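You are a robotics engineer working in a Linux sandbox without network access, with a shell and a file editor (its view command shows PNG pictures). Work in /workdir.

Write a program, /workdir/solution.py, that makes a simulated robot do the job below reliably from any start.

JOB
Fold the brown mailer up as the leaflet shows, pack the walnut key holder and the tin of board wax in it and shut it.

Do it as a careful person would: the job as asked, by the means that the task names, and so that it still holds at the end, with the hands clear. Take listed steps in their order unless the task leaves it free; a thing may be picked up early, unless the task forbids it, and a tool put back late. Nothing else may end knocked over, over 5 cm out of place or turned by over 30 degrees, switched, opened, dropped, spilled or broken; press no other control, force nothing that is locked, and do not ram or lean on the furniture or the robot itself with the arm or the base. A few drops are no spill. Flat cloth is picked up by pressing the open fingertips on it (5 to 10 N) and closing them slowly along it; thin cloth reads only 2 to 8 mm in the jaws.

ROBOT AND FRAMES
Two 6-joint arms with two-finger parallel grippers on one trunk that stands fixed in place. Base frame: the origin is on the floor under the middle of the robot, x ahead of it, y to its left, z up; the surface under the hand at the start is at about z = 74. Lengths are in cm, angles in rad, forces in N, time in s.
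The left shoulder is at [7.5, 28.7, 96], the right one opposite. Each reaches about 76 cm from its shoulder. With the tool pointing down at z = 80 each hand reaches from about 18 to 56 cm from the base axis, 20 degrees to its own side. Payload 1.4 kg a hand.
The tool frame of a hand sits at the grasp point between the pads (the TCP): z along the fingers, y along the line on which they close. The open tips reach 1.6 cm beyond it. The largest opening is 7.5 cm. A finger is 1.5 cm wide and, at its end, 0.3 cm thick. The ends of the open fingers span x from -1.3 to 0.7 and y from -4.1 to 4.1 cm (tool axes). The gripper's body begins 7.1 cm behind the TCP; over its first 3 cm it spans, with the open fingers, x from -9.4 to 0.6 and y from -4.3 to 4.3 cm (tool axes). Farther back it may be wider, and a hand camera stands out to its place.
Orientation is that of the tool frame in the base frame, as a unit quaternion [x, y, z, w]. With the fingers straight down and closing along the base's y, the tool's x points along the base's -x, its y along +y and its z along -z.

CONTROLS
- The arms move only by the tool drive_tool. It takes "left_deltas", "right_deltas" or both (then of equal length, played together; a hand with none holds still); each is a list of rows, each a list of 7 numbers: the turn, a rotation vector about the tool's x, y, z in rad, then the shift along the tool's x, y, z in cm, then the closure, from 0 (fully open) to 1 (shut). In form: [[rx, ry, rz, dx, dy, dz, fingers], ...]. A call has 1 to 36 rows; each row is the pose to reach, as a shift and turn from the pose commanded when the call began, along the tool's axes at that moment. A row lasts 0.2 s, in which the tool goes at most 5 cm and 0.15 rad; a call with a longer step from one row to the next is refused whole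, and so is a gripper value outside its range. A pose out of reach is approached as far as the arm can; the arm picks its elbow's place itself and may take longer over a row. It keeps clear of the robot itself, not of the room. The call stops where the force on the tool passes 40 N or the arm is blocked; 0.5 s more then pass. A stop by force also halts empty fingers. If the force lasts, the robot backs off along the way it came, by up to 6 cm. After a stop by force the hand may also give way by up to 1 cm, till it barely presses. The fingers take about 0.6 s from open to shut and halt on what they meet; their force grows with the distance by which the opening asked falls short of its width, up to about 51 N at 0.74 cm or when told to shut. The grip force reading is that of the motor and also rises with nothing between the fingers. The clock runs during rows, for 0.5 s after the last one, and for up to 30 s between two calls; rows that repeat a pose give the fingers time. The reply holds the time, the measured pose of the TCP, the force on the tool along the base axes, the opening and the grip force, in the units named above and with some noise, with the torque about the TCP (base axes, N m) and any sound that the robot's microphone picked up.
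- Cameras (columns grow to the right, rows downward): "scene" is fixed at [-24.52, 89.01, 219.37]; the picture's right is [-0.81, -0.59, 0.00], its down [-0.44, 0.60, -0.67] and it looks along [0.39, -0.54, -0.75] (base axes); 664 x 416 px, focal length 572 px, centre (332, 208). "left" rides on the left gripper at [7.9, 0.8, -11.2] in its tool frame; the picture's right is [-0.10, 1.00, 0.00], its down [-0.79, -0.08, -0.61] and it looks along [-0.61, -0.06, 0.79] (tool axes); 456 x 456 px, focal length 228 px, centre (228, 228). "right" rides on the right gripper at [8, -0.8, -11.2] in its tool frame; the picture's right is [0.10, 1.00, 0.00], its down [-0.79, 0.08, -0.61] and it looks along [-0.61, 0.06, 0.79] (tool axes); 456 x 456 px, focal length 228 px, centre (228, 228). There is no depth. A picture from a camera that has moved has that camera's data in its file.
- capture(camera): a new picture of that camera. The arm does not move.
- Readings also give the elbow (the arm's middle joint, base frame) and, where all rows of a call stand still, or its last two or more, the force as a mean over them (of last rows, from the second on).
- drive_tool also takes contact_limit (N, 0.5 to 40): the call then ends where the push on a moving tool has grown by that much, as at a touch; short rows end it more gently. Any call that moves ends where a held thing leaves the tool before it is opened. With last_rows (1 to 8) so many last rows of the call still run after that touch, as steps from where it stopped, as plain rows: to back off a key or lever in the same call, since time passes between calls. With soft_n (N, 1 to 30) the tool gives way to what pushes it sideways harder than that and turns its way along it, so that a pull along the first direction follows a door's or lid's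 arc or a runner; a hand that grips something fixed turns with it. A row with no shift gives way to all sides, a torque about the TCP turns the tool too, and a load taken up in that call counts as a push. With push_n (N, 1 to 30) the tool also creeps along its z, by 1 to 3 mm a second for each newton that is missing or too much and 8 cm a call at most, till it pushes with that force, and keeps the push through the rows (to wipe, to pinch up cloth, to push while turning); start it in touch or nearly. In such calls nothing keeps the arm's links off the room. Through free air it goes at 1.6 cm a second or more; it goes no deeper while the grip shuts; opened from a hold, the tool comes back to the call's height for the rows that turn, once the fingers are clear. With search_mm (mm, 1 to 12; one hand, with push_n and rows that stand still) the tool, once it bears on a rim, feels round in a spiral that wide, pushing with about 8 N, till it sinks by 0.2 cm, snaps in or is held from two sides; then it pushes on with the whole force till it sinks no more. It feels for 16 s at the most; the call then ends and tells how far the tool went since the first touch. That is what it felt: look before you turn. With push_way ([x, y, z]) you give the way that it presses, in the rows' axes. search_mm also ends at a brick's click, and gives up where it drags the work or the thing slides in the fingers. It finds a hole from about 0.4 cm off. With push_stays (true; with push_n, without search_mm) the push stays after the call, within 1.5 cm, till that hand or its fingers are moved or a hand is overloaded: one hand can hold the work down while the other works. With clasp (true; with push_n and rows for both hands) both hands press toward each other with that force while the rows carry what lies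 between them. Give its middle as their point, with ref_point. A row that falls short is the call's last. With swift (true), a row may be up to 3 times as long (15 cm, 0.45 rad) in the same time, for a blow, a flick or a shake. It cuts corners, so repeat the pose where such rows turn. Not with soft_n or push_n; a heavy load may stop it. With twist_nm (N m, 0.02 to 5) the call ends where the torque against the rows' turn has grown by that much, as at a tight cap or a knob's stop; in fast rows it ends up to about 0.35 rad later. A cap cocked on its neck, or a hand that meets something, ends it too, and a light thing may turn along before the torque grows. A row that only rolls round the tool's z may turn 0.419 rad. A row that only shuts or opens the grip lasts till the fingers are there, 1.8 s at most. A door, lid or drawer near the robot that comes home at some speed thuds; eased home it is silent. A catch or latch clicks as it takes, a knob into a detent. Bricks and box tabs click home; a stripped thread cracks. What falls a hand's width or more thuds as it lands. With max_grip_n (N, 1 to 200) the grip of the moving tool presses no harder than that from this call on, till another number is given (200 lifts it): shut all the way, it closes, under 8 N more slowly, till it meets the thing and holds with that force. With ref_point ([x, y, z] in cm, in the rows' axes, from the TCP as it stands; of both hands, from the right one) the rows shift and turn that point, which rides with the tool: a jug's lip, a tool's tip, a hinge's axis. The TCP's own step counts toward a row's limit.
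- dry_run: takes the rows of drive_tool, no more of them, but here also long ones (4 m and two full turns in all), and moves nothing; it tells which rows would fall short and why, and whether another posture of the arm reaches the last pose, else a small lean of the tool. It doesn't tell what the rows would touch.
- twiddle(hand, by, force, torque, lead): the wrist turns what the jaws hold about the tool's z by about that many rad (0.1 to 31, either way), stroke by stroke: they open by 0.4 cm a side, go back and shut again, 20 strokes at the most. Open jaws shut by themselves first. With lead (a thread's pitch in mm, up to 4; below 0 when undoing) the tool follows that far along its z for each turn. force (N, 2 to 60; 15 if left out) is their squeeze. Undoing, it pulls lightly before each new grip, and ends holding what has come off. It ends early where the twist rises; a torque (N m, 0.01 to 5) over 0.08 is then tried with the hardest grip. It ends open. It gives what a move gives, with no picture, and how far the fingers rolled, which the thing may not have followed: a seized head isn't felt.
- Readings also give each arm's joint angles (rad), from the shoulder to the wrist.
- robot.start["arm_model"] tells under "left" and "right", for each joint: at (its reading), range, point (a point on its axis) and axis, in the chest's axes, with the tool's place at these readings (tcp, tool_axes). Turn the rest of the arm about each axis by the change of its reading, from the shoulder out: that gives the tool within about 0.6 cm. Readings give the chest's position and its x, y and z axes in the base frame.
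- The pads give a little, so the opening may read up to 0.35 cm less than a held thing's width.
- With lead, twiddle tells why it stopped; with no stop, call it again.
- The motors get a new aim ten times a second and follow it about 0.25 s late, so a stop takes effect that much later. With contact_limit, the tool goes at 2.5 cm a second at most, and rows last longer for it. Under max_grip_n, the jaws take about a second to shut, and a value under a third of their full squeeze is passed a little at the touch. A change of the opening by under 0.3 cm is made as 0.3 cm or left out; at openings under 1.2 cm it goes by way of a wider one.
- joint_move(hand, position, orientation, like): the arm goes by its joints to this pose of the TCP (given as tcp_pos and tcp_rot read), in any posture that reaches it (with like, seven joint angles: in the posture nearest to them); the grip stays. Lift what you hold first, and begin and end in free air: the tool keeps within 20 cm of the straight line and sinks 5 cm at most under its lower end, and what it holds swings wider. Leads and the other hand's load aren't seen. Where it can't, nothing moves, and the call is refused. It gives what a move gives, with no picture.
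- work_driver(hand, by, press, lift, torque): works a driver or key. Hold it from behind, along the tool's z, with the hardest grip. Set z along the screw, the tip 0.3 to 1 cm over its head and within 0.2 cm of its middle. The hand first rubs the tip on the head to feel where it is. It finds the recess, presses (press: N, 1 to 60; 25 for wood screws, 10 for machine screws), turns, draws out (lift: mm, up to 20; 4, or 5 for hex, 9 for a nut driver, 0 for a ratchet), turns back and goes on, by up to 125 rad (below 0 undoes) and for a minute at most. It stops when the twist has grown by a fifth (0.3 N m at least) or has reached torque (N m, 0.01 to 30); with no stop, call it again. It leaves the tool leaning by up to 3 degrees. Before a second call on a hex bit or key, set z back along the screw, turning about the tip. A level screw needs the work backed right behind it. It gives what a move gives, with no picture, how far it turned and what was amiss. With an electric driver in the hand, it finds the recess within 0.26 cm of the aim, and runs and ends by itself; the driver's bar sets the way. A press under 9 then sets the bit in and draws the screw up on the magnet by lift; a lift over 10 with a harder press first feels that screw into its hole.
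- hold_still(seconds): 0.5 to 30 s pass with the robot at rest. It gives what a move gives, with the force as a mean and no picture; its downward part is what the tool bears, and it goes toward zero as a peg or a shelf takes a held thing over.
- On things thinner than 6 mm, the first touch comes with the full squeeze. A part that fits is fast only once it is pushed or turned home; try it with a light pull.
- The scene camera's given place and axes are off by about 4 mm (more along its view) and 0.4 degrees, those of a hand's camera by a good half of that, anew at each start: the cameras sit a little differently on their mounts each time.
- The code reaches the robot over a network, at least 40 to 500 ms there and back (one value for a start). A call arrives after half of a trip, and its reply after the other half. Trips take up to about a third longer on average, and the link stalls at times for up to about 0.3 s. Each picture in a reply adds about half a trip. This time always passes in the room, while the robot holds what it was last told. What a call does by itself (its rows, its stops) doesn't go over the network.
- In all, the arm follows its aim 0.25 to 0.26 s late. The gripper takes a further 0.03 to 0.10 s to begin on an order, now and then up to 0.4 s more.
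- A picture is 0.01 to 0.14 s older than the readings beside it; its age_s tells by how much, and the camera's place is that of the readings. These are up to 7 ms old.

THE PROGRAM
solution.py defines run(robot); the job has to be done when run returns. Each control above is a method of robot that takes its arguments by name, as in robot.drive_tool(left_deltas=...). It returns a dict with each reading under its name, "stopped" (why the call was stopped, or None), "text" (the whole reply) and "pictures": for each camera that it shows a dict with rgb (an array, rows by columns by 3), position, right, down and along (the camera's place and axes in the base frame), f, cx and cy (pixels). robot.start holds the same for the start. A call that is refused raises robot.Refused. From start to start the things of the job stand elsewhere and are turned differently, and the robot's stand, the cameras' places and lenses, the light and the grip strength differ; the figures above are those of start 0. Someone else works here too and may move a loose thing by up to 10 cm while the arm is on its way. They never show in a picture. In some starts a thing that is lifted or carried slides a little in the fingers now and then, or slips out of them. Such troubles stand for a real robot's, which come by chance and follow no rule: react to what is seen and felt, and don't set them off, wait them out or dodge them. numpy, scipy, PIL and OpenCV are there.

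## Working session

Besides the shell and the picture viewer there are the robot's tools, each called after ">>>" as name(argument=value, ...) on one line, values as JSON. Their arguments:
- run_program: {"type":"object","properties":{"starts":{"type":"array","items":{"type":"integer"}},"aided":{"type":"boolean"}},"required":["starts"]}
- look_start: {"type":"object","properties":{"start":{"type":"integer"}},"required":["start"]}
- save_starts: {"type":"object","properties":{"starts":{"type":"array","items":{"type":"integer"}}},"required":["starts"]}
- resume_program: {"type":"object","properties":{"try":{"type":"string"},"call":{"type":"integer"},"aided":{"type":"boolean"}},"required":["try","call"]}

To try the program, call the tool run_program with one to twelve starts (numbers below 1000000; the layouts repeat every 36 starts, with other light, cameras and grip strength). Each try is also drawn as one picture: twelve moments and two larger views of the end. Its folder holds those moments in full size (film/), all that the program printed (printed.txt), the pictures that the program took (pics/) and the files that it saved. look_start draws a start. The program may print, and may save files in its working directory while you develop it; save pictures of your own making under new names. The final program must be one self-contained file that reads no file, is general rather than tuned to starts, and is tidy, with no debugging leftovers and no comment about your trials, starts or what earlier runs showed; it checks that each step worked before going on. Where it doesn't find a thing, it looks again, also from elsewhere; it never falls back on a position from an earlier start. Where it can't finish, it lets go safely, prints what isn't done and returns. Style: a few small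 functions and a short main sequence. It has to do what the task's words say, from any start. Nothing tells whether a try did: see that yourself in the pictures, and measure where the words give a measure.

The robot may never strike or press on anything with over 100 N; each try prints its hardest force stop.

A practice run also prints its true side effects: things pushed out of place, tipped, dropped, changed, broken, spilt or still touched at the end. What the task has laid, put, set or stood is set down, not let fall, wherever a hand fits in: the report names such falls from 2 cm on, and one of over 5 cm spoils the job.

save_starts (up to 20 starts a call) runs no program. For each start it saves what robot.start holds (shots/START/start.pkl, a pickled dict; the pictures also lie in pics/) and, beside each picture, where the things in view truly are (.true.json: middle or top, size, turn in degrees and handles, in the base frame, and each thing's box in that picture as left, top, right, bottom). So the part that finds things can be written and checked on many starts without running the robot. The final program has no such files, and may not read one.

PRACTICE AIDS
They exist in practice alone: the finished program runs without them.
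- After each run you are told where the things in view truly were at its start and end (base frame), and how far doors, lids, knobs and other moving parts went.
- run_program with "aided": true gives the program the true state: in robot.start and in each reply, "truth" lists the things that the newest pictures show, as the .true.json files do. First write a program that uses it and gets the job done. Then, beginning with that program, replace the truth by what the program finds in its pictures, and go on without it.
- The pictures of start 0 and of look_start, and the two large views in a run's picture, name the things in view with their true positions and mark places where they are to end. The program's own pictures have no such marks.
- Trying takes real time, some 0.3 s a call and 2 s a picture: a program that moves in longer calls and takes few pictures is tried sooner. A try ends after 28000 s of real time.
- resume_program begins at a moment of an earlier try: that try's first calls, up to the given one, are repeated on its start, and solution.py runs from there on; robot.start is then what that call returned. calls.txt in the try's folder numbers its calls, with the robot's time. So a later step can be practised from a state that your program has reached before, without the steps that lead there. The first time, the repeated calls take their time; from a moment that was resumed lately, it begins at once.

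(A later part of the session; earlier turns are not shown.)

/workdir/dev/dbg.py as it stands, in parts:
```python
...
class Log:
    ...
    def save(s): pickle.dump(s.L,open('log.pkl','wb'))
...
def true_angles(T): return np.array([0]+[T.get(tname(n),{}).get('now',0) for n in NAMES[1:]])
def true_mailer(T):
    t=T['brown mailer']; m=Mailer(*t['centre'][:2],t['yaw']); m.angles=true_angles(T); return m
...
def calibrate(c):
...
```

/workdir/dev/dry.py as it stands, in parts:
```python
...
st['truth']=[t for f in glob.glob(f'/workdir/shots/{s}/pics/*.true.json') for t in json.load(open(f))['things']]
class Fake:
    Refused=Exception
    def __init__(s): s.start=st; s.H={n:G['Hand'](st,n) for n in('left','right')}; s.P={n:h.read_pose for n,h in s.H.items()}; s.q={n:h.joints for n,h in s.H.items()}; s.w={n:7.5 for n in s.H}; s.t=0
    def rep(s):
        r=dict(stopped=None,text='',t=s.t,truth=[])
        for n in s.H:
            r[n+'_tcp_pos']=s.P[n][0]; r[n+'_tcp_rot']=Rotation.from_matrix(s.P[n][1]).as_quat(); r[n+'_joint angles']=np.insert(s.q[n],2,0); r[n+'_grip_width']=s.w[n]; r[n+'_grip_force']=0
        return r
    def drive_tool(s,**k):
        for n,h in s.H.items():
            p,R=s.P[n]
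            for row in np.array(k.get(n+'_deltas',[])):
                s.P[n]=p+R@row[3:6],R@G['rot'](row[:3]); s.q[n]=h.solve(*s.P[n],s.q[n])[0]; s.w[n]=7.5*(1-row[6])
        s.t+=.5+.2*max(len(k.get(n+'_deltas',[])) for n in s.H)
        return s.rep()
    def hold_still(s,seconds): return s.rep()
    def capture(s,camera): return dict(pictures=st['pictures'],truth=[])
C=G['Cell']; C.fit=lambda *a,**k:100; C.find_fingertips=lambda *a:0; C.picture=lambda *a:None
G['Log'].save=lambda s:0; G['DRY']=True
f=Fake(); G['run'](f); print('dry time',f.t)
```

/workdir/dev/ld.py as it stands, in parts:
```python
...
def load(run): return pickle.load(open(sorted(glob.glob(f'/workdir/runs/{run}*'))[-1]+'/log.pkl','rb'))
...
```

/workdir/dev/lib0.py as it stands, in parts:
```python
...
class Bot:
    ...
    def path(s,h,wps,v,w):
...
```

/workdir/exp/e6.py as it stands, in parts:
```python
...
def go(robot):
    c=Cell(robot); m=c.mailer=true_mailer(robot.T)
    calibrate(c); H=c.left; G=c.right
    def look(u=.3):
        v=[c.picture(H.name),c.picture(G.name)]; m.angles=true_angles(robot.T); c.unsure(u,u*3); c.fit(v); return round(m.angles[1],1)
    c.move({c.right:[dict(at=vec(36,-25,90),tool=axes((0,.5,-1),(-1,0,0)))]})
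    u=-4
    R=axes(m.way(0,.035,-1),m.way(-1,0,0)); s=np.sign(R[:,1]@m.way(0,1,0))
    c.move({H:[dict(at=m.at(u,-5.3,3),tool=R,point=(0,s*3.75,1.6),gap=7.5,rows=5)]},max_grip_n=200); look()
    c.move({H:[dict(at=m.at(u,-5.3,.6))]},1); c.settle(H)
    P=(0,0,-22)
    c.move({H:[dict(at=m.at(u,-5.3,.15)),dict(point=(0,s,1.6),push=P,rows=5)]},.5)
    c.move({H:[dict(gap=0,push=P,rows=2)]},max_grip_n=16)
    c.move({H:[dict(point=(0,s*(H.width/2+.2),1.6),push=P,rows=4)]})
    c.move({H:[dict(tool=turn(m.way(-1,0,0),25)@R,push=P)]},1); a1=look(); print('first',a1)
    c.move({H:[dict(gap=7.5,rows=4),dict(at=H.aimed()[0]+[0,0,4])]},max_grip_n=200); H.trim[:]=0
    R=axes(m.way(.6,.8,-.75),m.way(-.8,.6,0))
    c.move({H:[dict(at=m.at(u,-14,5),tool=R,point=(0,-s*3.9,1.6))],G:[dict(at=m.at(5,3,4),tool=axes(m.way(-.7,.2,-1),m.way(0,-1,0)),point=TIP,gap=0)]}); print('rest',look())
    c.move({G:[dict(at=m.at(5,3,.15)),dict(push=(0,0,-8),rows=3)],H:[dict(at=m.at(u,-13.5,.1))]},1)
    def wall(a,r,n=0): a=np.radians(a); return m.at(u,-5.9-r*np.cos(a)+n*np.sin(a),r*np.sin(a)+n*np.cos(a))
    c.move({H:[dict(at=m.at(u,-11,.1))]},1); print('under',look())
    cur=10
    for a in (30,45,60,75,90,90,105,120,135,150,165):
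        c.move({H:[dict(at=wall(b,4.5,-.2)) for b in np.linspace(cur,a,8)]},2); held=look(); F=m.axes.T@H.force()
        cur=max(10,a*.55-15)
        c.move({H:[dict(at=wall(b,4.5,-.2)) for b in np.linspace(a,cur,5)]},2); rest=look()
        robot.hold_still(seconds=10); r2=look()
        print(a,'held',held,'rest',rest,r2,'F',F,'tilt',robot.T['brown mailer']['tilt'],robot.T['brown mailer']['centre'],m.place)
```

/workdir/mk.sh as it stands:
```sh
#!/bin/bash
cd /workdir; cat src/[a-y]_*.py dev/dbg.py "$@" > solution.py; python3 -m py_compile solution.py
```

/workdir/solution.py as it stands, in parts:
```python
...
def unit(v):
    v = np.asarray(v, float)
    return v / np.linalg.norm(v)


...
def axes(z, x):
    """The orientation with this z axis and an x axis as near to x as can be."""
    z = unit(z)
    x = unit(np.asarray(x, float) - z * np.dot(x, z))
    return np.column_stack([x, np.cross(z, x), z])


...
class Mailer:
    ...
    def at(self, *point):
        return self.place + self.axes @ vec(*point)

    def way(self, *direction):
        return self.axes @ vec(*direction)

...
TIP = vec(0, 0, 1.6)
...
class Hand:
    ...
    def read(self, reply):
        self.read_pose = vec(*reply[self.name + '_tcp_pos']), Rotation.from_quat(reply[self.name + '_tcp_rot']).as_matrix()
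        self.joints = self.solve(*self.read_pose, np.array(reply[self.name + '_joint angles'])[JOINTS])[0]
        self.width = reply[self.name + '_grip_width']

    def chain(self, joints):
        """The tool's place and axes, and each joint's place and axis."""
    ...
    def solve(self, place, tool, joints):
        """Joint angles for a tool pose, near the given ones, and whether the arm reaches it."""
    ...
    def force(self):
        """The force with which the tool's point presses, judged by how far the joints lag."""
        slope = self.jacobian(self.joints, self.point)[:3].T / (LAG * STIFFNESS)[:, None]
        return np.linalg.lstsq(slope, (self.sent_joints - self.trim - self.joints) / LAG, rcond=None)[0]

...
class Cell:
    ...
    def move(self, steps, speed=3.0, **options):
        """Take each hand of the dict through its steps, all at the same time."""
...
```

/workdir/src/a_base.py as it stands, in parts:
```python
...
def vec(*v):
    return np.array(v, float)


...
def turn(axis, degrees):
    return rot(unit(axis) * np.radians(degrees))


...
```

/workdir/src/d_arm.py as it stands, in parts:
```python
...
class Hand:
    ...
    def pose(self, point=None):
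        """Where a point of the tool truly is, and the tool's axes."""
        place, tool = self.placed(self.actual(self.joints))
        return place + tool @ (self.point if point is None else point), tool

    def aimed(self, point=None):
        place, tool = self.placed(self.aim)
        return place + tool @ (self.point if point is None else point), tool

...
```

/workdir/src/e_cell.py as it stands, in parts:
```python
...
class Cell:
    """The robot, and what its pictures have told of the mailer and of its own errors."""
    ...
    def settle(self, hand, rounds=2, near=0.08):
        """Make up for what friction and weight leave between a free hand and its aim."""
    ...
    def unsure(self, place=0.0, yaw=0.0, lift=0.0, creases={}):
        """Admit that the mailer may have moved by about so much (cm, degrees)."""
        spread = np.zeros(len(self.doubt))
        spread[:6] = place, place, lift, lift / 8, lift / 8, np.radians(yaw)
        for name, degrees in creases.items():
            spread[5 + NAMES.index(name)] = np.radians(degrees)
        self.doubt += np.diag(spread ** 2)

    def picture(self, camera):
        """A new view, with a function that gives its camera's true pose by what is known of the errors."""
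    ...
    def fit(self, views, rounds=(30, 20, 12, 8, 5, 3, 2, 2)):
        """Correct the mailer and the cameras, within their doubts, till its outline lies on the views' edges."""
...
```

```bash
cd /workdir; cat > dev/cfit2.py <<'E'
import pickle,numpy as np
from scipy.optimize import least_squares
np.set_printoptions(precision=1,suppress=True,linewidth=200)
B,W=pickle.load(open('dev/cfit.pkl','rb'))
def pack(L): return [np.array([l[i] for l in L]) for i in range(4)]
B=pack(B); WL=pack([w[0] for w in W]); WR=pack([w[1] for w in W])
T0=np.array([[0,3.9,1,1],[0,-3.9,1,1],[-2,4.5,-3,2],[-2,-4.5,-3,2],[-4.4,3,-8.5,4],[-4.4,-3,-8.5,4],[-8,3,-8,2.5],[-8,-3,-8,2.5],[-4.4,0,-13,4],[8,.8,-12,3],[4,0,-14,2.5],[-4.4,0,-18,4]],float)
K=len(T0)*4
def spheres(L,P,side):
    p,F,pv,hg=L; T=P[:K].reshape(-1,4); rr=P[K:K+5]
    c=p[:,None]+np.einsum('nij,kj->nki',F,T[:,:3]*[1,side,1]); r=list(T[:,3])
    e=[pv[:,2],pv[:,2]*.67+pv[:,3]*.33,pv[:,2]*.33+pv[:,3]*.67,pv[:,3],pv[:,4]]
    return np.concatenate([c,np.stack(e,1)],1),np.r_[r,rr]
def dists(P,full=False):
    c,r=spheres(B,P,1); X,Z0,Z1,px,pr=P[-5:]
    a,b=c[...,0]-X,np.maximum(Z0-c[...,2],c[...,2]-Z1)
    slab=np.hypot(np.maximum(a,0),np.maximum(b,0))+np.minimum(np.maximum(a,b),0)-r
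    pole=np.hypot(c[...,0]-px,c[...,1])-pr-r
    a,ra=spheres(WL,P,1); b,rb=spheres(WR,P,-1)
    d=np.linalg.norm(a[:,:,None]-b[:,None],axis=3)-ra[:,None]-rb
    if full: return slab,pole,d
    return np.minimum(slab,pole).min(1),d.min((1,2))
best=None
for X,Z0,Z1 in [(8,70,88),(12,70,88),(12,82,88),(12,50,76),(16,70,76),(16,82,88)]:
    P0=np.r_[T0.ravel(),[4,3.5,3.5,4,4],[X,Z0,Z1,0,3]]
    s=least_squares(lambda x:dists(np.r_[P0[:-5],x])[0],P0[-5:],loss='soft_l1',f_scale=.5,max_nfev=25); print(s.x,s.cost)
    if best is None or s.cost<best.cost: best=s
P0[-5:]=best.x
f=lambda P:np.r_[np.concatenate(dists(P)),.6*(P-P0)]
s=least_squares(f,P0,loss='soft_l1',f_scale=1,max_nfev=30); P=s.x
print(P[:K].reshape(-1,4).T,P[K:])
for d in dists(P): print(np.percentile(d,[2,10,25,50,75,90,98]))
sl,po,d=dists(P,True); print(np.bincount(np.c_[sl,po].argmin(1))); print(np.bincount(d.min(2).argmin(1)))
np.save('dev/coll.npy',P)
E
time python3 dev/cfit2.py
```

```text
[21.9 87.8 84.7  2.5 -2.3] 159.180832647007
[16.  70.  86.5  3.  -2.5] 125.90896127097895
[16.  77.8 86.4 -0.4 -1.1] 120.97955550121179
[15.9 50.  86.7 -3.5 -3.2] 126.66596038283184
[ 16.1  77.9  86.1 -60.8  57.9] 121.67578008566936
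[ 16.   77.6  86.5 -70.8 -95.5] 121.89712338838629
[[  0.4  -0.1   0.5   0.1  -6.2  -5.6  -9.1  -8.8  -5.5   8.8   4.2  -4.1]
 [  3.8  -3.8   4.7  -5.2   5.3  -6.1   4.8  -5.2  -0.    1.4  -5.   -0.1]
 [  1.8   0.6  -4.2  -5.5  -8.8  -6.   -5.7  -6.5 -14.  -11.5 -13.4 -16.5]
 [  0.4   1.    1.1   1.3   0.9   0.8   1.    1.    1.9   1.6  -2.4   3.3]] [ 6.4  3.7  4.4  5.   4.5 16.4 79.2 86.7 -0.6 -0.9]
[-1.4 -0.7 -0.3 -0.   0.3  0.8  2.9]
[-2.1 -1.2 -0.6 -0.   0.6  1.3  1.9]
[50 85 63 41  4 23 16 44  0 92  3 16  0  0  1  5  9  0  0  0  0  0  0  0  1  0  0  0  0  0  0  2  1]
[  4  35  14  71   7  43  53  74   7  82   6  18  10   4  10  70 407]
real	0m28.832s
user	0m25.435s
sys	0m5.619s
```

```bash
cd /workdir; cat > dev/coll.py <<'E'
import numpy as np
_P=np.load('/workdir/dev/coll.npy'); _T=_P[:48].reshape(-1,4); _T=_T[_T[:,3]>0]
def spheres(h,q,w=7.5):
    p,F,pv,hg=h.chain(q); T=_T.copy(); T[:4,1]-=np.sign(T[:4,1])*(7.5-w)/2
    c=p+(T[:,:3]*[1,-h.side,1])@F.T
    return np.vstack([c,pv[2],pv[2]*.67+pv[3]*.33,pv[2]*.33+pv[3]*.67,pv[3],pv[4]]),np.r_[T[:,3],_P[48:53]]
def body_gap(S):
    c,r=S; a,b=c[:,0]-_P[-5],np.maximum(_P[-4]-c[:,2],c[:,2]-_P[-3])
    return (np.hypot(np.maximum(a,0),np.maximum(b,0))+np.minimum(np.maximum(a,b),0)-r).min()
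def arm_gap(A,B): return (np.linalg.norm(A[0][:,None]-B[0],axis=2)-A[1][:,None]-B[1]).min()
E
python3 - <<'E'
s=open('/workdir/dev/dry.py').read()
s=s.replace("class Fake:","sys.path.insert(0,'/workdir/dev'); import coll,traceback\nclass Fake:")
old=s[s.index("    def drive_tool"):s.index("        s.t+=")]
new='''    def drive_tool(s,**k):
        P0=dict(s.P); worst=[99,99,99]
        for i in range(max(len(k.get(n+'_deltas',[])) for n in s.H)):
            for n,h in s.H.items():
                if n+'_deltas' in k:
                    p,R=P0[n]; row=np.array(k[n+'_deltas'][i])
                    s.P[n]=p+R@row[3:6],R@G['rot'](row[:3]); s.q[n]=h.solve(*s.P[n],s.q[n])[0]; s.w[n]=7.5*(1-row[6])
            S=[coll.spheres(h,s.q[n],s.w[n]) for n,h in s.H.items()]
            worst=np.minimum(worst,[coll.body_gap(S[0]),coll.body_gap(S[1]),coll.arm_gap(*S)])
        if worst.min()<2: print('!! CLOSE body L,R / arms',worst.round(1),[f'{f.name}:{f.lineno}' for f in traceback.extract_stack() if f.filename=='solution.py' and f.name not in('f','move','run')])
'''
open('/workdir/dev/dry.py','w').write(s.replace(old,new))
s=open('/workdir/exp/e6.py').read()
a=s.index("    R=axes(m.way(.6"); 
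s=s[:a]+'''    R=axes(m.way(.45,.35,-1),m.way(-1,0,0)); u=-6
    def wall(a,r,n=0): a=np.radians(a); return m.at(u,-5.9-r*np.cos(a)+n*np.sin(a),r*np.sin(a)+n*np.cos(a))
    c.move({H:[dict(at=m.at(u,-13,3),tool=R,point=(0,-s*3.75,1.6))],G:[dict(at=m.at(6,3,4),tool=axes(m.way(-.7,.2,-1),m.way(0,-1,0)),point=TIP,gap=0)]}); print('rest',look())
    c.move({G:[dict(at=m.at(6,3,.15)),dict(push=(0,0,-12),rows=3)],H:[dict(at=m.at(u,-13,.25))]},1)
    c.move({H:[dict(at=m.at(u,-12.2,.25)),dict(push=m.way(0,4,0),rows=4)]},1); print('under',look())
    c.move({H:[dict(at=wall(a,6.3)-R[:,2]*-.5,push=4*unit(wall(a,0)-wall(a,1))) for a in range(10,50,5)]},1); print('lift',look())
    cur=45
    for a in (60,75,90,90,105,120,135,150,165):
        c.move({H:[dict(at=wall(b,4.8,-.15)) for b in np.linspace(cur,a,8)]},2); held=look(); F=m.axes.T@H.force()
        cur=max(10,a*.5-15)
        c.move({H:[dict(at=wall(b,4.8,-.15)) for b in np.linspace(a,cur,5)]},2); rest=look()
        robot.hold_still(seconds=10); r2=look()
        print(a,'held',held,'rest',rest,r2,'F',F,'tilt',robot.T['brown mailer']['tilt'],robot.T['brown mailer']['centre'],m.place)
'''
open('/workdir/exp/e6.py','w').write(s)
E
./mk.sh exp/e6.py; python3 dev/dry.py 15 | grep -v held; python3 dev/dry.py 9 | grep -v held
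```

```text
cal [0. 0. 0. 0. 0. 0.] [0. 0. 0. 0. 0. 0.] [0. 0. 0.] [0. 0. 0.]
!! CLOSE body L,R / arms [ 1.9 16.4 15.4] ['go:586']
!! CLOSE body L,R / arms [ 1.7 16.4 15.5] ['go:587']
!! CLOSE body L,R / arms [ 1.9 16.4 15.4] ['go:587', 'settle:456']
!! CLOSE body L,R / arms [ 0.4 16.4 15.4] ['go:589']
!! CLOSE body L,R / arms [ 0.4 16.4 16.8] ['go:590']
!! CLOSE body L,R / arms [ 0.7 16.4 16.6] ['go:591']
!! CLOSE body L,R / arms [ 1.3 16.4 14.4] ['go:592']
first 0.0
!! CLOSE body L,R / arms [-0.9  9.  11.8] ['go:596']
rest 0.0
!! CLOSE body L,R / arms [-1.1  6.6 11.8] ['go:597']
!! CLOSE body L,R / arms [-0.1  6.6 13.7] ['go:598']
under 0.0
lift 0.0
!! CLOSE body L,R / arms [ 1.3  6.6 12.8] ['go:604']
!! CLOSE body L,R / arms [ 1.3  6.6 12.7] ['go:602']
!! CLOSE body L,R / arms [ 1.5  6.6 12.7] ['go:604']
!! CLOSE body L,R / arms [ 1.5  6.6 12.5] ['go:602']
!! CLOSE body L,R / arms [ 1.8  6.6 12.5] ['go:604']
!! CLOSE body L,R / arms [ 1.8  6.6 12.5] ['go:602']
!! CLOSE body L,R / arms [ 1.8  6.6 12.5] ['go:604']
!! CLOSE body L,R / arms [ 1.8  6.6 12.1] ['go:602']
dry time 78.30000000000001
cal [0. 0. 0. 0. 0. 0.] [0. 0. 0. 0. 0. 0.] [0. 0. 0.] [0. 0. 0.]
first 0.0
rest 0.0
under 0.0
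lift 0.0
dry time 78.9
```

>>> run_program(starts=[9], aided=true)

```text
start 9: the program ran to its end; ended at 208 s after 117 calls; force stops 0; side effects: order box is still touched; picture: runs/036_start9/film.png
truly, at the start (base frame, cm): brown mailer middle [44.8, 1.3, 74.1], turned -76.0 degrees; walnut key holder middle [42.8, 35.0, 74.9], turned 156.0 degrees; brown mailer inside top [45.2, 1.4, 74.3], turned -76.0 degrees; tin of board wax middle [42.3, -29.7, 74.9], turned 151.0 degrees; brown mailer left front ear middle [33.3, 10.9, 74.1], turned to -0.0 degrees (shut 90.0, open 0.0); brown mailer right front ear middle [39.1, -12.6, 74.1], turned to -0.0 degrees (shut 90.0, open 0.0); brown mailer left outer wall middle [41.7, 13.9, 74.1], turned to -0.0 degrees (shut 90.0, open 0.0); brown mailer left wall top middle [40.9, 17.3, 74.1], turned to 0.0 degrees (shut 90.0, open 0.0); brown mailer left inner wall middle [40.1, 20.6, 74.1], turned to 0.0 degrees (shut 90.0, open 0.0); brown mailer front wall middle [36.1, -0.9, 74.1], turned to 0.0 degrees (shut 90.0, open 0.0); brown mailer right outer wall middle [48.0, -11.3, 74.1], turned to -0.0 degrees (shut 90.0, open 0.0); brown mailer right wall top middle [48.8, -14.7, 74.1], turned to 0.0 degrees (shut 90.0, open 0.0); brown mailer left back ear middle [50.6, 15.2, 74.1], turned to 0.0 degrees (shut 90.0, open 0.0); brown mailer right inner wall middle [49.6, -18.1, 74.1], turned to 0.0 degrees (shut 90.0, open 0.0); brown mailer back wall middle [53.6, 3.5, 74.1], turned to -0.0 degrees (shut 90.0, open 0.0); brown mailer right back ear middle [56.4, -8.3, 74.1], turned to 0.0 degrees (shut 90.0, open 0.0)
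truly, at the end (base frame, cm): brown mailer middle [45.3, 1.6, 74.1], turned -80.0 degrees; walnut key holder middle [42.8, 35.0, 74.9], turned 156.0 degrees; brown mailer inside top [45.7, 1.7, 74.3], turned -80.0 degrees; tin of board wax middle [42.3, -29.7, 74.9], turned 151.0 degrees; brown mailer right outer wall middle [47.6, -11.2, 74.2], turned to 0.1 degrees (shut 90.0, open 0.0); brown mailer right back ear middle [56.2, -8.8, 74.2], turned to 0.0 degrees (shut 90.0, open 0.0); brown mailer left front ear middle [34.5, 12.0, 74.6], turned to 0.0 degrees (shut 90.0, open 0.0); brown mailer back wall middle [54.3, 3.2, 74.1], turned to 0.0 degrees (shut 90.0, open 0.0); brown mailer right wall top middle [48.2, -14.6, 74.2], turned to -0.0 degrees (shut 90.0, open 0.0); brown mailer left outer wall middle [43.0, 14.4, 74.2], turned to 0.0 degrees (shut 90.0, open 0.0); brown mailer front wall middle [36.5, 0.0, 74.6], turned to 7.8 degrees (shut 90.0, open 0.0); brown mailer left wall top middle [42.4, 17.8, 74.2], turned to -0.0 degrees (shut 90.0, open 0.0); brown mailer right front ear middle [38.7, -11.9, 74.6], turned to 0.0 degrees (shut 90.0, open 0.0); brown mailer right inner wall middle [48.8, -18.0, 74.2], turned to -0.0 degrees (shut 90.0, open 0.0); brown mailer left inner wall middle [41.8, 21.2, 74.2], turned to -0.0 degrees (shut 90.0, open 0.0); brown mailer right lid wing middle [65.0, -6.1, 74.2], turned to 0.0 degrees (shut 90.0, open 0.0)
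truly, parts that move: brown mailer left front ear turns from 90 (shut) to 0 (open) degrees: -0 at the start, -0 to -0 on the way, 0 at the end; brown mailer right front ear turns from 90 (shut) to 0 (open) degrees: -0 at the start, -0 to -0 on the way, 0 at the end; brown mailer left outer wall turns from 90 (shut) to 0 (open) degrees: -0 at the start, -0 to 0.2 on the way, 0 at the end; brown mailer left wall top turns from 90 (shut) to 0 (open) degrees: 0 at the start, 0 to 0 on the way, -0 at the end; brown mailer left inner wall turns from 90 (shut) to 0 (open) degrees: 0 at the start, 0 to 0 on the way, -0 at the end; brown mailer front wall turns from 90 (shut) to 0 (open) degrees: 0 at the start, 0 to 7.8 on the way, 7.8 at the end; brown mailer right outer wall turns from 90 (shut) to 0 (open) degrees: -0 at the start, -0 to 0.2 on the way, 0.1 at the end; brown mailer right wall top turns from 90 (shut) to 0 (open) degrees: 0 at the start, 0 to 0 on the way, -0 at the end
cal [-0.17  0.14  0.07  0.27 -1.64 -5.56] [-0.09  0.02  0.21 -0.12 -1.14  1.61] [0.01 0.05 0.13] [ 0.09 -0.1  -0.53]
first 6.2
rest 6.2
under 6.4
lift 7.8
60 held 7.8 rest 7.8 7.8 F [-1.88 -1.62  5.81] tilt 0 [45.3, 1.6, 74.1] [45.07  1.84 74.15]
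75 held 7.8 rest 7.8 7.8 F [-0.65 -0.74  1.03] tilt 0 [45.3, 1.6, 74.1] [45.08  1.82 74.15]
90 held 7.8 rest 7.8 7.8 F [-0.79 -0.52  1.29] tilt 0 [45.3, 1.6, 74.1] [45.07  1.83 74.15]
90 held 7.8 rest 7.8 7.8 F [-1.1  -1.09  2.44] tilt 0 [45.3, 1.6, 74.1] [45.11  1.86 74.15]
105 held 7.8 rest 7.8 7.8 F [-1.02 -1.11  2.11] tilt 0 [45.3, 1.6, 74.1] [45.09  1.85 74.15]
120 held 7.8 rest 7.8 7.8 F [ 0.03 -0.   -0.65] tilt 0 [45.3, 1.6, 74.1] [45.09  1.84 74.15]
135 held 7.8 rest 7.8 7.8 F [ 0.32  0.26 -0.34] tilt 0 [45.3, 1.6, 74.1] [45.08  1.87 74.15]
150 held 7.8 rest 7.8 7.8 F [ 0.73  0.85 -1.23] tilt 0 [45.3, 1.6, 74.1] [45.08  1.86 74.15]
165 held 7.8 rest 7.8 7.8 F [ 1.07  0.94 -1.91] tilt 0 [45.3, 1.6, 74.1] [45.08  1.87 74.15]
```

```bash
cd /workdir; ls runs/036_start9/pics | grep png | tr '\n' ' ' | cut -c1-900; python3 dev/mp.py 036 left -r 5:13 -c 4 -s 0.75
```

```text
000_left.png 000_right.png 000_scene.png 002_left.png 003_right.png 006_left.png 007_right.png 009_left.png 010_right.png 013_left.png 014_right.png 018_left.png 019_right.png 030_left.png 031_right.png 035_left.png 036_right.png 040_left.png 041_right.png 043_left.png 044_right.png 047_left.png 048_right.png 050_left.png 051_right.png 054_left.png 055_right.png 057_left.png 058_right.png 061_left.png 062_right.png 065_left.png 066_right.png 068_left.png 069_right.png 072_left.png 073_right.png 076_left.png 077_right.png 079_left.png 080_right.png 083_left.png 084_right.png 087_left.png 088_right.png 090_left.png 091_right.png 093_left.png 094_right.png 097_left.png 098_right.png 100_left.png 101_right.png 103_left.png 104_right.png 107_left.png 108_right.png 110_left.png 111_right.png 113_left.png 114_right.png 117_left.png 118_right.png 120_left.png 121_right.png 123_left.png 124_right
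8
```

View /workdir/view/a.png

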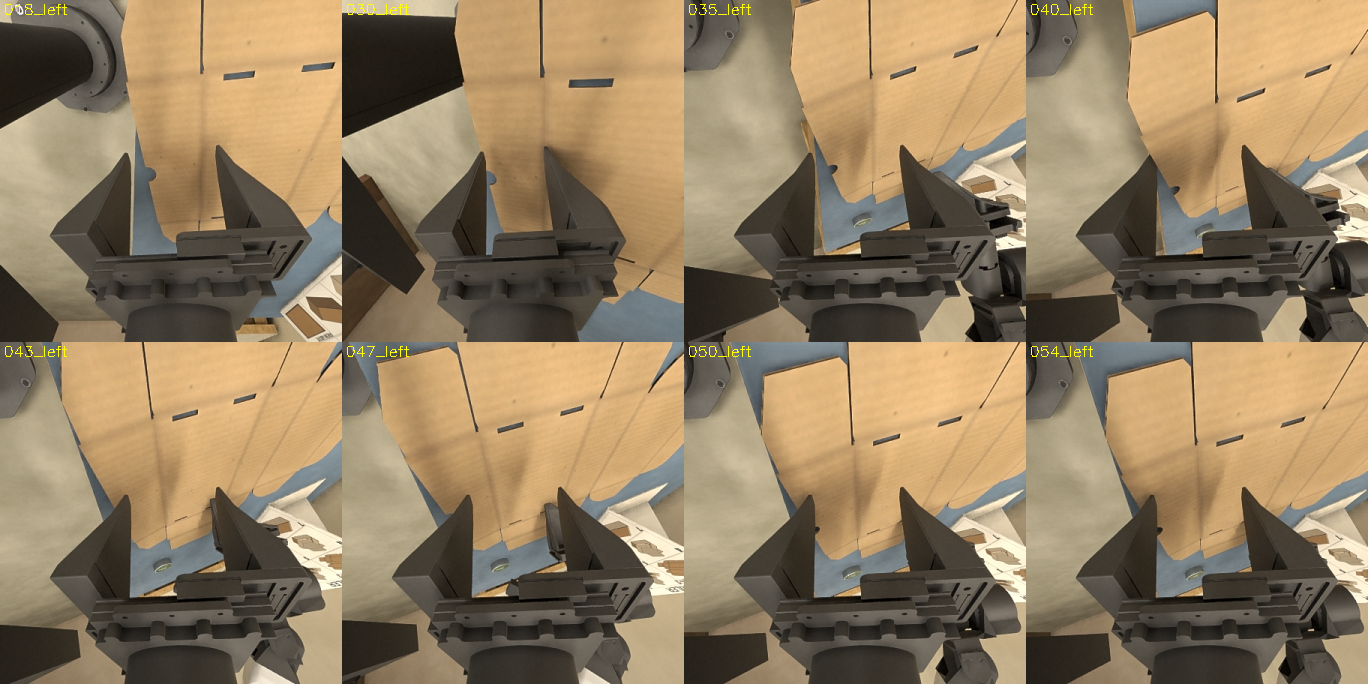

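```bash
cd /workdir; python3 - <<'E'
s=open('/workdir/exp/e6.py').read()
a=s.index("    R=axes(m.way(.45"); 
s=s[:a]+'''    R=axes(m.way(.35,1,-1),m.way(-1,0,0)); u=-4
    def wall(a,r,n=0): a=np.radians(a); return m.at(u,-5.9-r*np.cos(a)+n*np.sin(a),r*np.sin(a)+n*np.cos(a))
    c.move({H:[dict(at=m.at(u,-13,3),tool=R,point=(0,-s*3.9,1.6))],G:[dict(at=m.at(7,-1.5,4),tool=axes(m.way(-.9,0,-1),m.way(0,-1,0)),point=TIP,gap=0)]}); print('rest',look())
    c.move({G:[dict(at=m.at(7,-1.5,.15)),dict(push=(0,0,-12),rows=3)],H:[dict(at=m.at(u,-13,0))]},1); c.settle(H)
    c.move({H:[dict(at=m.at(u,-11.8,0)),dict(at=m.at(u,-10.6,.4))]},.5); print('under',look(),m.axes.T@H.force())
    cur=10
    for a in (20,30,45,60,75,90,90,105,120,135,150):
        c.move({H:[dict(at=wall(b,4.5,-.25)) for b in np.linspace(cur,a,8)]},2); held=look(); F=m.axes.T@H.force(); tl=robot.T['brown mailer']['tilt']; tip=m.axes.T@(H.pose()[0]-m.place)
        cur=max(10,a*.5-15)
        c.move({H:[dict(at=wall(b,4.5,-.25)) for b in np.linspace(a,cur,5)]},2); rest=look()
        robot.hold_still(seconds=10); r2=look()
        print(a,'held',held,tl,'rest',rest,r2,'F',F,tip,robot.T['brown mailer']['centre'],m.place)
'''
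open('/workdir/exp/e6.py','w').write(s)
E
./mk.sh exp/e6.py; python3 dev/dry.py 9 | grep -v held
```

```text
cal [0. 0. 0. 0. 0. 0.] [0. 0. 0. 0. 0. 0.] [0. 0. 0.] [0. 0. 0.]
first 0.0
rest 0.0
!! CLOSE body L,R / arms [ 1.9 17.7 11.5] ['go:597']
under 0.0 [-0.08 -0.29  1.  ]
dry time 85.90000000000003
```

>>> run_program(starts=[9], aided=true)

```text
start 9: the program ran to its end; ended at 243 s after 134 calls; force stops 0; side effects: order box is still touched; picture: runs/037_start9/film.png
truly, at the start (base frame, cm): brown mailer middle [44.8, 1.3, 74.1], turned -76.0 degrees; walnut key holder middle [42.8, 35.0, 74.9], turned 156.0 degrees; brown mailer inside top [45.2, 1.4, 74.3], turned -76.0 degrees; tin of board wax middle [42.3, -29.7, 74.9], turned 151.0 degrees; brown mailer left front ear middle [33.3, 10.9, 74.1], turned to -0.0 degrees (shut 90.0, open 0.0); brown mailer right front ear middle [39.1, -12.6, 74.1], turned to -0.0 degrees (shut 90.0, open 0.0); brown mailer left outer wall middle [41.7, 13.9, 74.1], turned to -0.0 degrees (shut 90.0, open 0.0); brown mailer left wall top middle [40.9, 17.3, 74.1], turned to 0.0 degrees (shut 90.0, open 0.0); brown mailer left inner wall middle [40.1, 20.6, 74.1], turned to 0.0 degrees (shut 90.0, open 0.0); brown mailer front wall middle [36.1, -0.9, 74.1], turned to 0.0 degrees (shut 90.0, open 0.0); brown mailer right outer wall middle [48.0, -11.3, 74.1], turned to -0.0 degrees (shut 90.0, open 0.0); brown mailer right wall top middle [48.8, -14.7, 74.1], turned to 0.0 degrees (shut 90.0, open 0.0); brown mailer left back ear middle [50.6, 15.2, 74.1], turned to 0.0 degrees (shut 90.0, open 0.0); brown mailer right inner wall middle [49.6, -18.1, 74.1], turned to 0.0 degrees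 (shut 90.0, open 0.0); brown mailer back wall middle [53.6, 3.5, 74.1], turned to -0.0 degrees (shut 90.0, open 0.0); brown mailer right back ear middle [56.4, -8.3, 74.1], turned to 0.0 degrees (shut 90.0, open 0.0)
truly, at the end (base frame, cm): brown mailer middle [47.7, 1.2, 74.1], turned -94.0 degrees; walnut key holder middle [42.8, 35.0, 74.9], turned 156.0 degrees; brown mailer inside top [48.1, 1.2, 74.3], turned -94.0 degrees; tin of board wax middle [42.3, -29.7, 74.9], turned 151.0 degrees; brown mailer right outer wall middle [46.7, -11.8, 74.2], turned to 0.5 degrees (shut 90.0, open 0.0); brown mailer right front ear middle [38.0, -10.2, 74.9], turned to 0.0 degrees (shut 90.0, open 0.0); brown mailer right wall top middle [46.5, -15.3, 74.2], turned to -0.0 degrees (shut 90.0, open 0.0); brown mailer front wall middle [38.8, 1.9, 74.9], turned to 14.0 degrees (shut 90.0, open 0.0); brown mailer left front ear middle [39.9, 13.9, 74.9], turned to 0.0 degrees (shut 90.0, open 0.0); brown mailer right back ear middle [55.7, -11.6, 74.2], turned to 1.3 degrees (shut 90.0, open 0.0); brown mailer right inner wall middle [46.2, -18.7, 74.2], turned to -0.0 degrees (shut 90.0, open 0.0); brown mailer left outer wall middle [48.7, 14.1, 74.1], turned to -0.0 degrees (shut 90.0, open 0.0); brown mailer back wall middle [56.8, 0.5, 74.1], turned to -0.0 degrees (shut 90.0, open 0.0); brown mailer left wall top middle [49.0, 17.6, 74.1], turned to 0.0 degrees (shut 90.0, open 0.0); brown mailer left inner wall middle [49.3, 21.0, 74.2], turned to 0.0 degrees (shut 90.0, open 0.0); brown mailer left back ear middle [57.6, 12.6, 74.2], turned to 0.0 degrees (shut 90.0, open 0.0)
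truly, parts that move: brown mailer left front ear turns from 90 (shut) to 0 (open) degrees: -0 at the start, -0 to -0 on the way, 0 at the end; brown mailer right front ear turns from 90 (shut) to 0 (open) degrees: -0 at the start, -0 to -0 on the way, 0 at the end; brown mailer left outer wall turns from 90 (shut) to 0 (open) degrees: -0 at the start, -0 to -0 on the way, -0 at the end; brown mailer left wall top turns from 90 (shut) to 0 (open) degrees: 0 at the start, 0 to 0 on the way, 0 at the end; brown mailer left inner wall turns from 90 (shut) to 0 (open) degrees: 0 at the start, 0 to 0 on the way, 0 at the end; brown mailer front wall turns from 90 (shut) to 0 (open) degrees: 0 at the start, 0 to 32.7 on the way, 14 at the end; brown mailer right outer wall turns from 90 (shut) to 0 (open) degrees: -0 at the start, -0 to 2.1 on the way, 0.5 at the end; brown mailer right wall top turns from 90 (shut) to 0 (open) degrees: 0 at the start, 0 to 0 on the way, -0 at the end
cal [-0.2   0.24  0.    0.2  -1.65 -5.63] [-0.1  -0.    0.2  -0.08 -1.11  1.66] [0.04 0.04 0.08] [ 0.09 -0.1  -0.53]
first 6.6
rest 6.6
under 6.6 [ 1.98  6.19 -4.93]
20 held 11.6 0 rest 10.2 10.2 F [-0.39  2.27  2.18] [ -4.16 -11.74   0.36] [44.5, 1.1, 74.1] [44.26  1.4  74.15]
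30 held 19.0 0 rest 11.0 11.0 F [-0.63  1.97  1.65] [ -4.23 -11.29   0.83] [44.5, 1.1, 74.1] [44.28  1.41 74.15]
45 held 23.6 1 rest 12.6 12.6 F [-0.66  2.12  2.68] [ -4.29 -11.12   1.51] [44.7, 1.2, 74.1] [44.42  1.47 74.15]
60 held 26.0 2 rest 14.9 14.7 F [-0.72  1.41  4.53] [ -4.86 -10.66   1.92] [45.2, 1.4, 74.1] [44.99  1.68 74.15]
75 held 30.7 1 rest 17.5 17.0 F [-0.16  3.12  2.8 ] [ -4.9 -10.    2.2] [46.1, 1.5, 74.1] [45.87  1.77 74.15]
90 held 32.7 0 rest 14.0 14.0 F [0.72 3.39 1.5 ] [-5.67 -8.67  2.36] [47.8, 1.2, 74.1] [45.93  1.72 74.15]
90 held 14.0 0 rest 14.0 14.0 F [-0.38  1.29 -1.86] [-3.68 -6.4   4.7 ] [47.7, 1.2, 74.1] [46.13  1.86 74.15]
105 held 14.0 0 rest 14.0 14.0 F [ 0.12  2.1  -2.43] [-3.9  -5.18  4.59] [47.7, 1.2, 74.1] [46.52  1.71 74.15]
120 held 14.0 0 rest 14.0 14.0 F [ 0.    0.62 -0.62] [-4.12 -4.21  3.99] [47.7, 1.2, 74.1] [47.52  1.4  74.15]
135 held 14.0 0 rest 14.0 14.0 F [ 0.2   1.52 -0.97] [-3.86 -2.86  3.75] [47.7, 1.2, 74.1] [47.54  1.4  74.15]
150 held 14.0 0 rest 14.0 14.0 F [ 0.01  1.67 -1.48] [-3.83 -2.16  2.52] [47.7, 1.2, 74.1] [47.53  1.4  74.15]
```

```bash
cd /workdir; cat > exp/e8.py <<'E'
def run(robot):
    robot=Log(robot)
    try: go(robot)
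    finally: robot.save()
def go(robot):
    c=Cell(robot); m=c.mailer=true_mailer(robot.T)
    calibrate(c); H=c.left; G=c.right
    def look(u=.3):
        v=[c.picture(H.name),c.picture(G.name)]; m.angles=true_angles(robot.T); c.unsure(u,u*3); c.fit(v); return round(m.angles[1],1)
    def st():
        f=lambda y:(m.axes.T@(H.pose(vec(0,s*y,1.6))[0]-m.place))[1:]
        return f'{f(-H.width/2)}{f(H.width/2)} w{H.width} F{(m.axes.T@H.force()).round(1)} tilt {robot.T["brown mailer"]["tilt"]}'
    c.move({c.right:[dict(at=m.at(17,-4,12),tool=axes(m.way(-.4,0,-1),m.way(0,-1,0)))]})
    u=-4; ax=m.way(-1,0,0)
    R=axes(m.way(0,.035,-1),m.way(-1,0,0)); s=np.sign(R[:,1]@m.way(0,1,0))
    g=6.9
    c.move({H:[dict(at=m.at(u,-5.75,3),tool=R,point=(0,s*g/2,1.6),gap=g,rows=5)]},max_grip_n=200); look()
    c.move({H:[dict(at=m.at(u,-5.75,.6))]},1); c.settle(H)
    P=(0,0,-22)
    c.move({H:[dict(at=m.at(u,-5.75,.15)),dict(point=(0,s,1.6),push=P,rows=5)]},.5); print(st())
    c.move({H:[dict(gap=0,at=H.aimed()[0]+m.way(0,.2,0),push=P,rows=2)]},max_grip_n=16); print(st())
    c.move({H:[dict(point=(0,s*(H.width/2+.1),1.6),push=P,rows=4)]})
    for a in (15,25,32):
        c.move({H:[dict(tool=turn(ax,a)@R,push=P)]},1); print('first',a,look(),st())
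    c.move({H:[dict(gap=7.5,rows=4),dict(at=H.aimed()[0]+[0,0,3])]},max_grip_n=200); H.trim[:]=0
    R=axes(m.way(.7,.035,-1),m.way(-1,0,0)); P=(0,0,-12)
    for k in range(2):
        c.move({H:[dict(at=m.at(u,-5.4,2),tool=R,point=(-.6,s*3.75,1.6))]}); rest=look(); print('rest',rest)
        c.move({H:[dict(at=m.at(u,-5.4,.15)),dict(push=P,rows=3)]},.7)
        w=6.3*np.cos(np.radians(rest))+.3
        c.move({H:[dict(gap=0,point=(-.6,s*w/2,1.6),at=m.at(u,-5.6,.15),push=P,rows=5)]},max_grip_n=12); print('sq',look(),st())
        c.move({H:[dict(point=(-.6,s*(H.width/2+.1),1.6),at=m.at(u,-5.75,.15),tool=turn(ax,45)@R,push=P)]},1.5); print('second',look(),st())
        c.move({H:[dict(gap=7.5,rows=4),dict(at=H.aimed()[0]+[0,0,2])]},max_grip_n=200)
    def wall(a,r,n=0): a=np.radians(a); return m.at(u,-5.9-r*np.cos(a)+n*np.sin(a),r*np.sin(a)+n*np.cos(a))
    def tool(a): return turn(ax,a-90)@axes(m.way(np.interp(a,[50,120],[.6,1.3]),0,-1),m.way(-1,0,0))
    c.move({H:[dict(at=m.at(u,-8,9),tool=R,point=TIP)]}); rest=look(); print('rest',rest)
    rest=max(rest,30); cur=max(rest,55)
    c.move({H:[dict(at=wall(cur,8),tool=tool(cur),gap=5),dict(at=wall(rest+5,3.5))]},2)
    for a in (60,75,90,105,120,135,150):
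        c.move({H:[dict(gap=0,at=wall(cur,3.3),rows=4)]},max_grip_n=25)
        c.move({H:[dict(at=wall(b,3.3),tool=tool(b)) for b in np.linspace(cur,a,6)[1:]]},2); held=look(); F=st()
        cur=max(55,a*.75-10)
        c.move({H:[dict(gap=5,rows=3),dict(at=wall(a*.7-10,3.3),tool=tool(cur))]},max_grip_n=200); rest=look()
        robot.hold_still(seconds=10); r2=look()
        print(a,'held',held,'rest',rest,r2,F,robot.T['brown mailer']['centre'],m.place)
E
./mk.sh exp/e8.py; python3 dev/dry.py 9 2>&1| grep -E '!!|Stuck|held'|cut -c1-150; echo; python3 dev/dry.py 15 2>&1| grep -E '!!|Stuck|held' | cut -c1-150
```

```text
60 held 0.0 rest 0.0 0.0 [-7.39  3.38][-7.39  3.38] w0.0 F[ 0.  0. -0.] tilt 0 [44.8, 1.3, 74.1] [44.8   1.3  74.15]
75 held 0.0 rest 0.0 0.0 [-6.83  2.84][-6.83  2.84] w0.0 F[-0. -0.  0.] tilt 0 [44.8, 1.3, 74.1] [44.8   1.3  74.15]
90 held 0.0 rest 0.0 0.0 [-5.99  2.97][-5.99  2.97] w0.0 F[-0. -0.  0.] tilt 0 [44.8, 1.3, 74.1] [44.8   1.3  74.15]
105 held 0.0 rest 0.0 0.0 [-5.14  2.92][-5.14  2.92] w0.0 F[-0. -0.  0.] tilt 0 [44.8, 1.3, 74.1] [44.8   1.3  74.15]
120 held 0.0 rest 0.0 0.0 [-4.32  2.64][-4.32  2.64] w0.0 F[-0. -0.  0.] tilt 0 [44.8, 1.3, 74.1] [44.8   1.3  74.15]
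135 held 0.0 rest 0.0 0.0 [-3.57  2.11][-3.57  2.11] w0.0 F[-0. -0.  0.] tilt 0 [44.8, 1.3, 74.1] [44.8   1.3  74.15]
150 held 0.0 rest 0.0 0.0 [-3.03  1.44][-3.03  1.44] w0.0 F[-0. -0.  0.] tilt 0 [44.8, 1.3, 74.1] [44.8   1.3  74.15]

!! CLOSE body L,R / arms [ 1.7 11.   5.7] ['go:590']
!! CLOSE body L,R / arms [ 1.6 11.   6. ] ['go:591']
!! CLOSE body L,R / arms [ 1.8 11.   5.9] ['go:591', 'settle:456']
!! CLOSE body L,R / arms [ 0.3 11.   5.8] ['go:593']
!! CLOSE body L,R / arms [ 0.6 11.   5.9] ['go:594']
!! CLOSE body L,R / arms [ 1.1 11.   5.7] ['go:595']
!! CLOSE body L,R / arms [ 1.4 11.   4.8] ['go:597']
!! CLOSE body L,R / arms [ 1.9 11.   7.7] ['go:601']
!! CLOSE body L,R / arms [-1.3 11.  13.2] ['go:602']
!! CLOSE body L,R / arms [-1.  11.  17.7] ['go:604']
!! CLOSE body L,R / arms [ 0.8 11.  15.3] ['go:605']
!! CLOSE body L,R / arms [ 1.7 11.  12.7] ['go:601']
!! CLOSE body L,R / arms [-1.4 11.  13.1] ['go:602']
!! CLOSE body L,R / arms [-1.1 11.  17.7] ['go:604']
!! CLOSE body L,R / arms [ 0.8 11.  15.3] ['go:605']
!! CLOSE body L,R / arms [-3.2 11.  13.1] ['go:611']
!! CLOSE body L,R / arms [-2.1 11.  13. ] ['go:613']
!! CLOSE body L,R / arms [-1.2 11.  12.9] ['go:614']
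!! CLOSE body L,R / arms [-2.6 11.  12.9] ['go:616']
60 held 0.0 rest 0.0 0.0 [-7.33  3.29][-7.33  3.29] w0.0 F[ 0.  0. -0.] tilt 0 [34.7, 0.8, 74.1] [34.7   0.8  74.15]
!! CLOSE body L,R / arms [-2.1 11.  13. ] ['go:613']
!! CLOSE body L,R / arms [-0.7 11.  12.9] ['go:614']
!! CLOSE body L,R / arms [-2.2 11.  13.3] ['go:616']
75 held 0.0 rest 0.0 0.0 [-6.71  3.12][-6.71  3.12] w0.0 F[-0.  0. -0.] tilt 0 [34.7, 0.8, 74.1] [34.7   0.8  74.15]
!! CLOSE body L,R / arms [-1.9 11.  13. ] ['go:613']
!! CLOSE body L,R / arms [-0.8 11.  12.9] ['go:614']
!! CLOSE body L,R / arms [-1.5 11.  13.3] ['go:616']
90 held 0.0 rest 0.0 0.0 [-5.95  3.07][-5.95  3.07] w0.0 F[-0. -0.  0.] tilt 0 [34.7, 0.8, 74.1] [34.7   0.8  74.15]
!! CLOSE body L,R / arms [-1.3 11.  12.9] ['go:613']
!! CLOSE body L,R / arms [-0.4 11.  12.9] ['go:614']
!! CLOSE body L,R / arms [ 0.7 11.  13.3] ['go:616']
105 held 0.0 rest 0.0 0.0 [-5.08  3.  ][-5.08  3.  ] w0.0 F[-0. -0.  0.] tilt 0 [34.7, 0.8, 74.1] [34.7   0.8  74.15]
!! CLOSE body L,R / arms [ 0.9 11.  13. ] ['go:613']
!! CLOSE body L,R / arms [ 2.  11.  13.1] ['go:614']
120 held 0.0 rest 0.0 0.0 [-4.26  2.7 ][-4.26  2.7 ] w0.0 F[-0. -0.  0.] tilt 0 [34.7, 0.8, 74.1] [34.7   0.8  74.15]
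135 held 0.0 rest 0.0 0.0 [-3.55  2.18][-3.55  2.18] w0.0 F[-0. -0.  0.] tilt 0 [34.7, 0.8, 74.1] [34.7   0.8  74.15]
150 held 0.0 rest 0.0 0.0 [-3.    1.49][-3.    1.49] w0.0 F[-0. -0.  0.] tilt 0 [34.7, 0.8, 74.1] [34.7   0.8  74.15]
```

```bash
cd /workdir; python3 - <<'E'
s=open('/workdir/dev/dry.py').read()
s=s.replace("worst=[99,99,99]","worst=[99]*5").replace("coll.arm_gap(*S)])","coll.arm_gap(*S)]+[(x[0][2:,2]-x[1][2:]).min()-74+.5 for x in S])").replace("body L,R / arms","bodyL,R arms tableL,R")
open('/workdir/dev/dry.py','w').write(s)
E
sed -i 's/\[.6,1.3\]/[.6,1.0]/' exp/e8.py; ./mk.sh exp/e8.py; python3 dev/dry.py 9 2>&1| grep -E '!!|Stuck|held'|cut -c1-100
```

```text
!! CLOSE bodyL,R arms tableL,R [10.3 22.7  5.8 -0.3 14.7] ['go:593']
!! CLOSE bodyL,R arms tableL,R [11.3 22.7  6.2  0.2 14.7] ['go:594']
!! CLOSE bodyL,R arms tableL,R [11.8 22.7  6.1  0.3 14.7] ['go:595']
!! CLOSE bodyL,R arms tableL,R [12.1 22.7  5.2 -0.6 14.7] ['go:597']
!! CLOSE bodyL,R arms tableL,R [14.6 22.7  5.4 -1.8 14.7] ['go:597']
!! CLOSE bodyL,R arms tableL,R [12.7 22.7  6.7 -3.  14.7] ['go:597']
!! CLOSE bodyL,R arms tableL,R [13.2 22.7  6.  -2.7 14.7] ['go:598']
!! CLOSE bodyL,R arms tableL,R [ 6.5 22.7 13.2 -0.7 14.7] ['go:602']
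!! CLOSE bodyL,R arms tableL,R [ 7.7 22.7 18.8 -0.1 14.7] ['go:604']
!! CLOSE bodyL,R arms tableL,R [ 9.6 22.7 16.  -2.5 14.7] ['go:605']
!! CLOSE bodyL,R arms tableL,R [18.1 22.7 13.9 -3.8 14.7] ['go:606']
!! CLOSE bodyL,R arms tableL,R [ 6.5 22.7 13.2 -0.7 14.7] ['go:602']
!! CLOSE bodyL,R arms tableL,R [ 7.7 22.7 18.8 -0.1 14.7] ['go:604']
!! CLOSE bodyL,R arms tableL,R [ 9.6 22.7 16.  -2.5 14.7] ['go:605']
!! CLOSE bodyL,R arms tableL,R [18.1 22.7 13.9 -3.8 14.7] ['go:606']
60 held 0.0 rest 0.0 0.0 [-7.39  3.38][-7.39  3.38] w0.0 F[ 0.  0. -0.] tilt 0 [44.8, 1.3, 74.1] [44
75 held 0.0 rest 0.0 0.0 [-6.84  2.8 ][-6.84  2.8 ] w0.0 F[-0. -0.  0.] tilt 0 [44.8, 1.3, 74.1] [44
90 held 0.0 rest 0.0 0.0 [-6.    2.97][-6.    2.97] w0.0 F[-0. -0.  0.] tilt 0 [44.8, 1.3, 74.1] [44
105 held 0.0 rest 0.0 0.0 [-5.1   2.91][-5.1   2.91] w0.0 F[-0. -0.  0.] tilt 0 [44.8, 1.3, 74.1] [4
120 held 0.0 rest 0.0 0.0 [-4.28  2.61][-4.28  2.61] w0.0 F[-0. -0.  0.] tilt 0 [44.8, 1.3, 74.1] [4
!! CLOSE bodyL,R arms tableL,R [14.7 22.7 13.4  1.7 14.7] ['go:616']
135 held 0.0 rest 0.0 0.0 [-3.58  2.11][-3.58  2.11] w0.0 F[-0. -0.  0.] tilt 0 [44.8, 1.3, 74.1] [4
!! CLOSE bodyL,R arms tableL,R [15.  22.7 14.   0.7 14.7] ['go:614']
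!! CLOSE bodyL,R arms tableL,R [15.  22.7 14.5 -0.2 14.7] ['go:616']
150 held 0.0 rest 0.0 0.0 [-3.04  1.43][-3.04  1.43] w0.0 F[-0. -0.  0.] tilt 0 [44.8, 1.3, 74.1] [4
```

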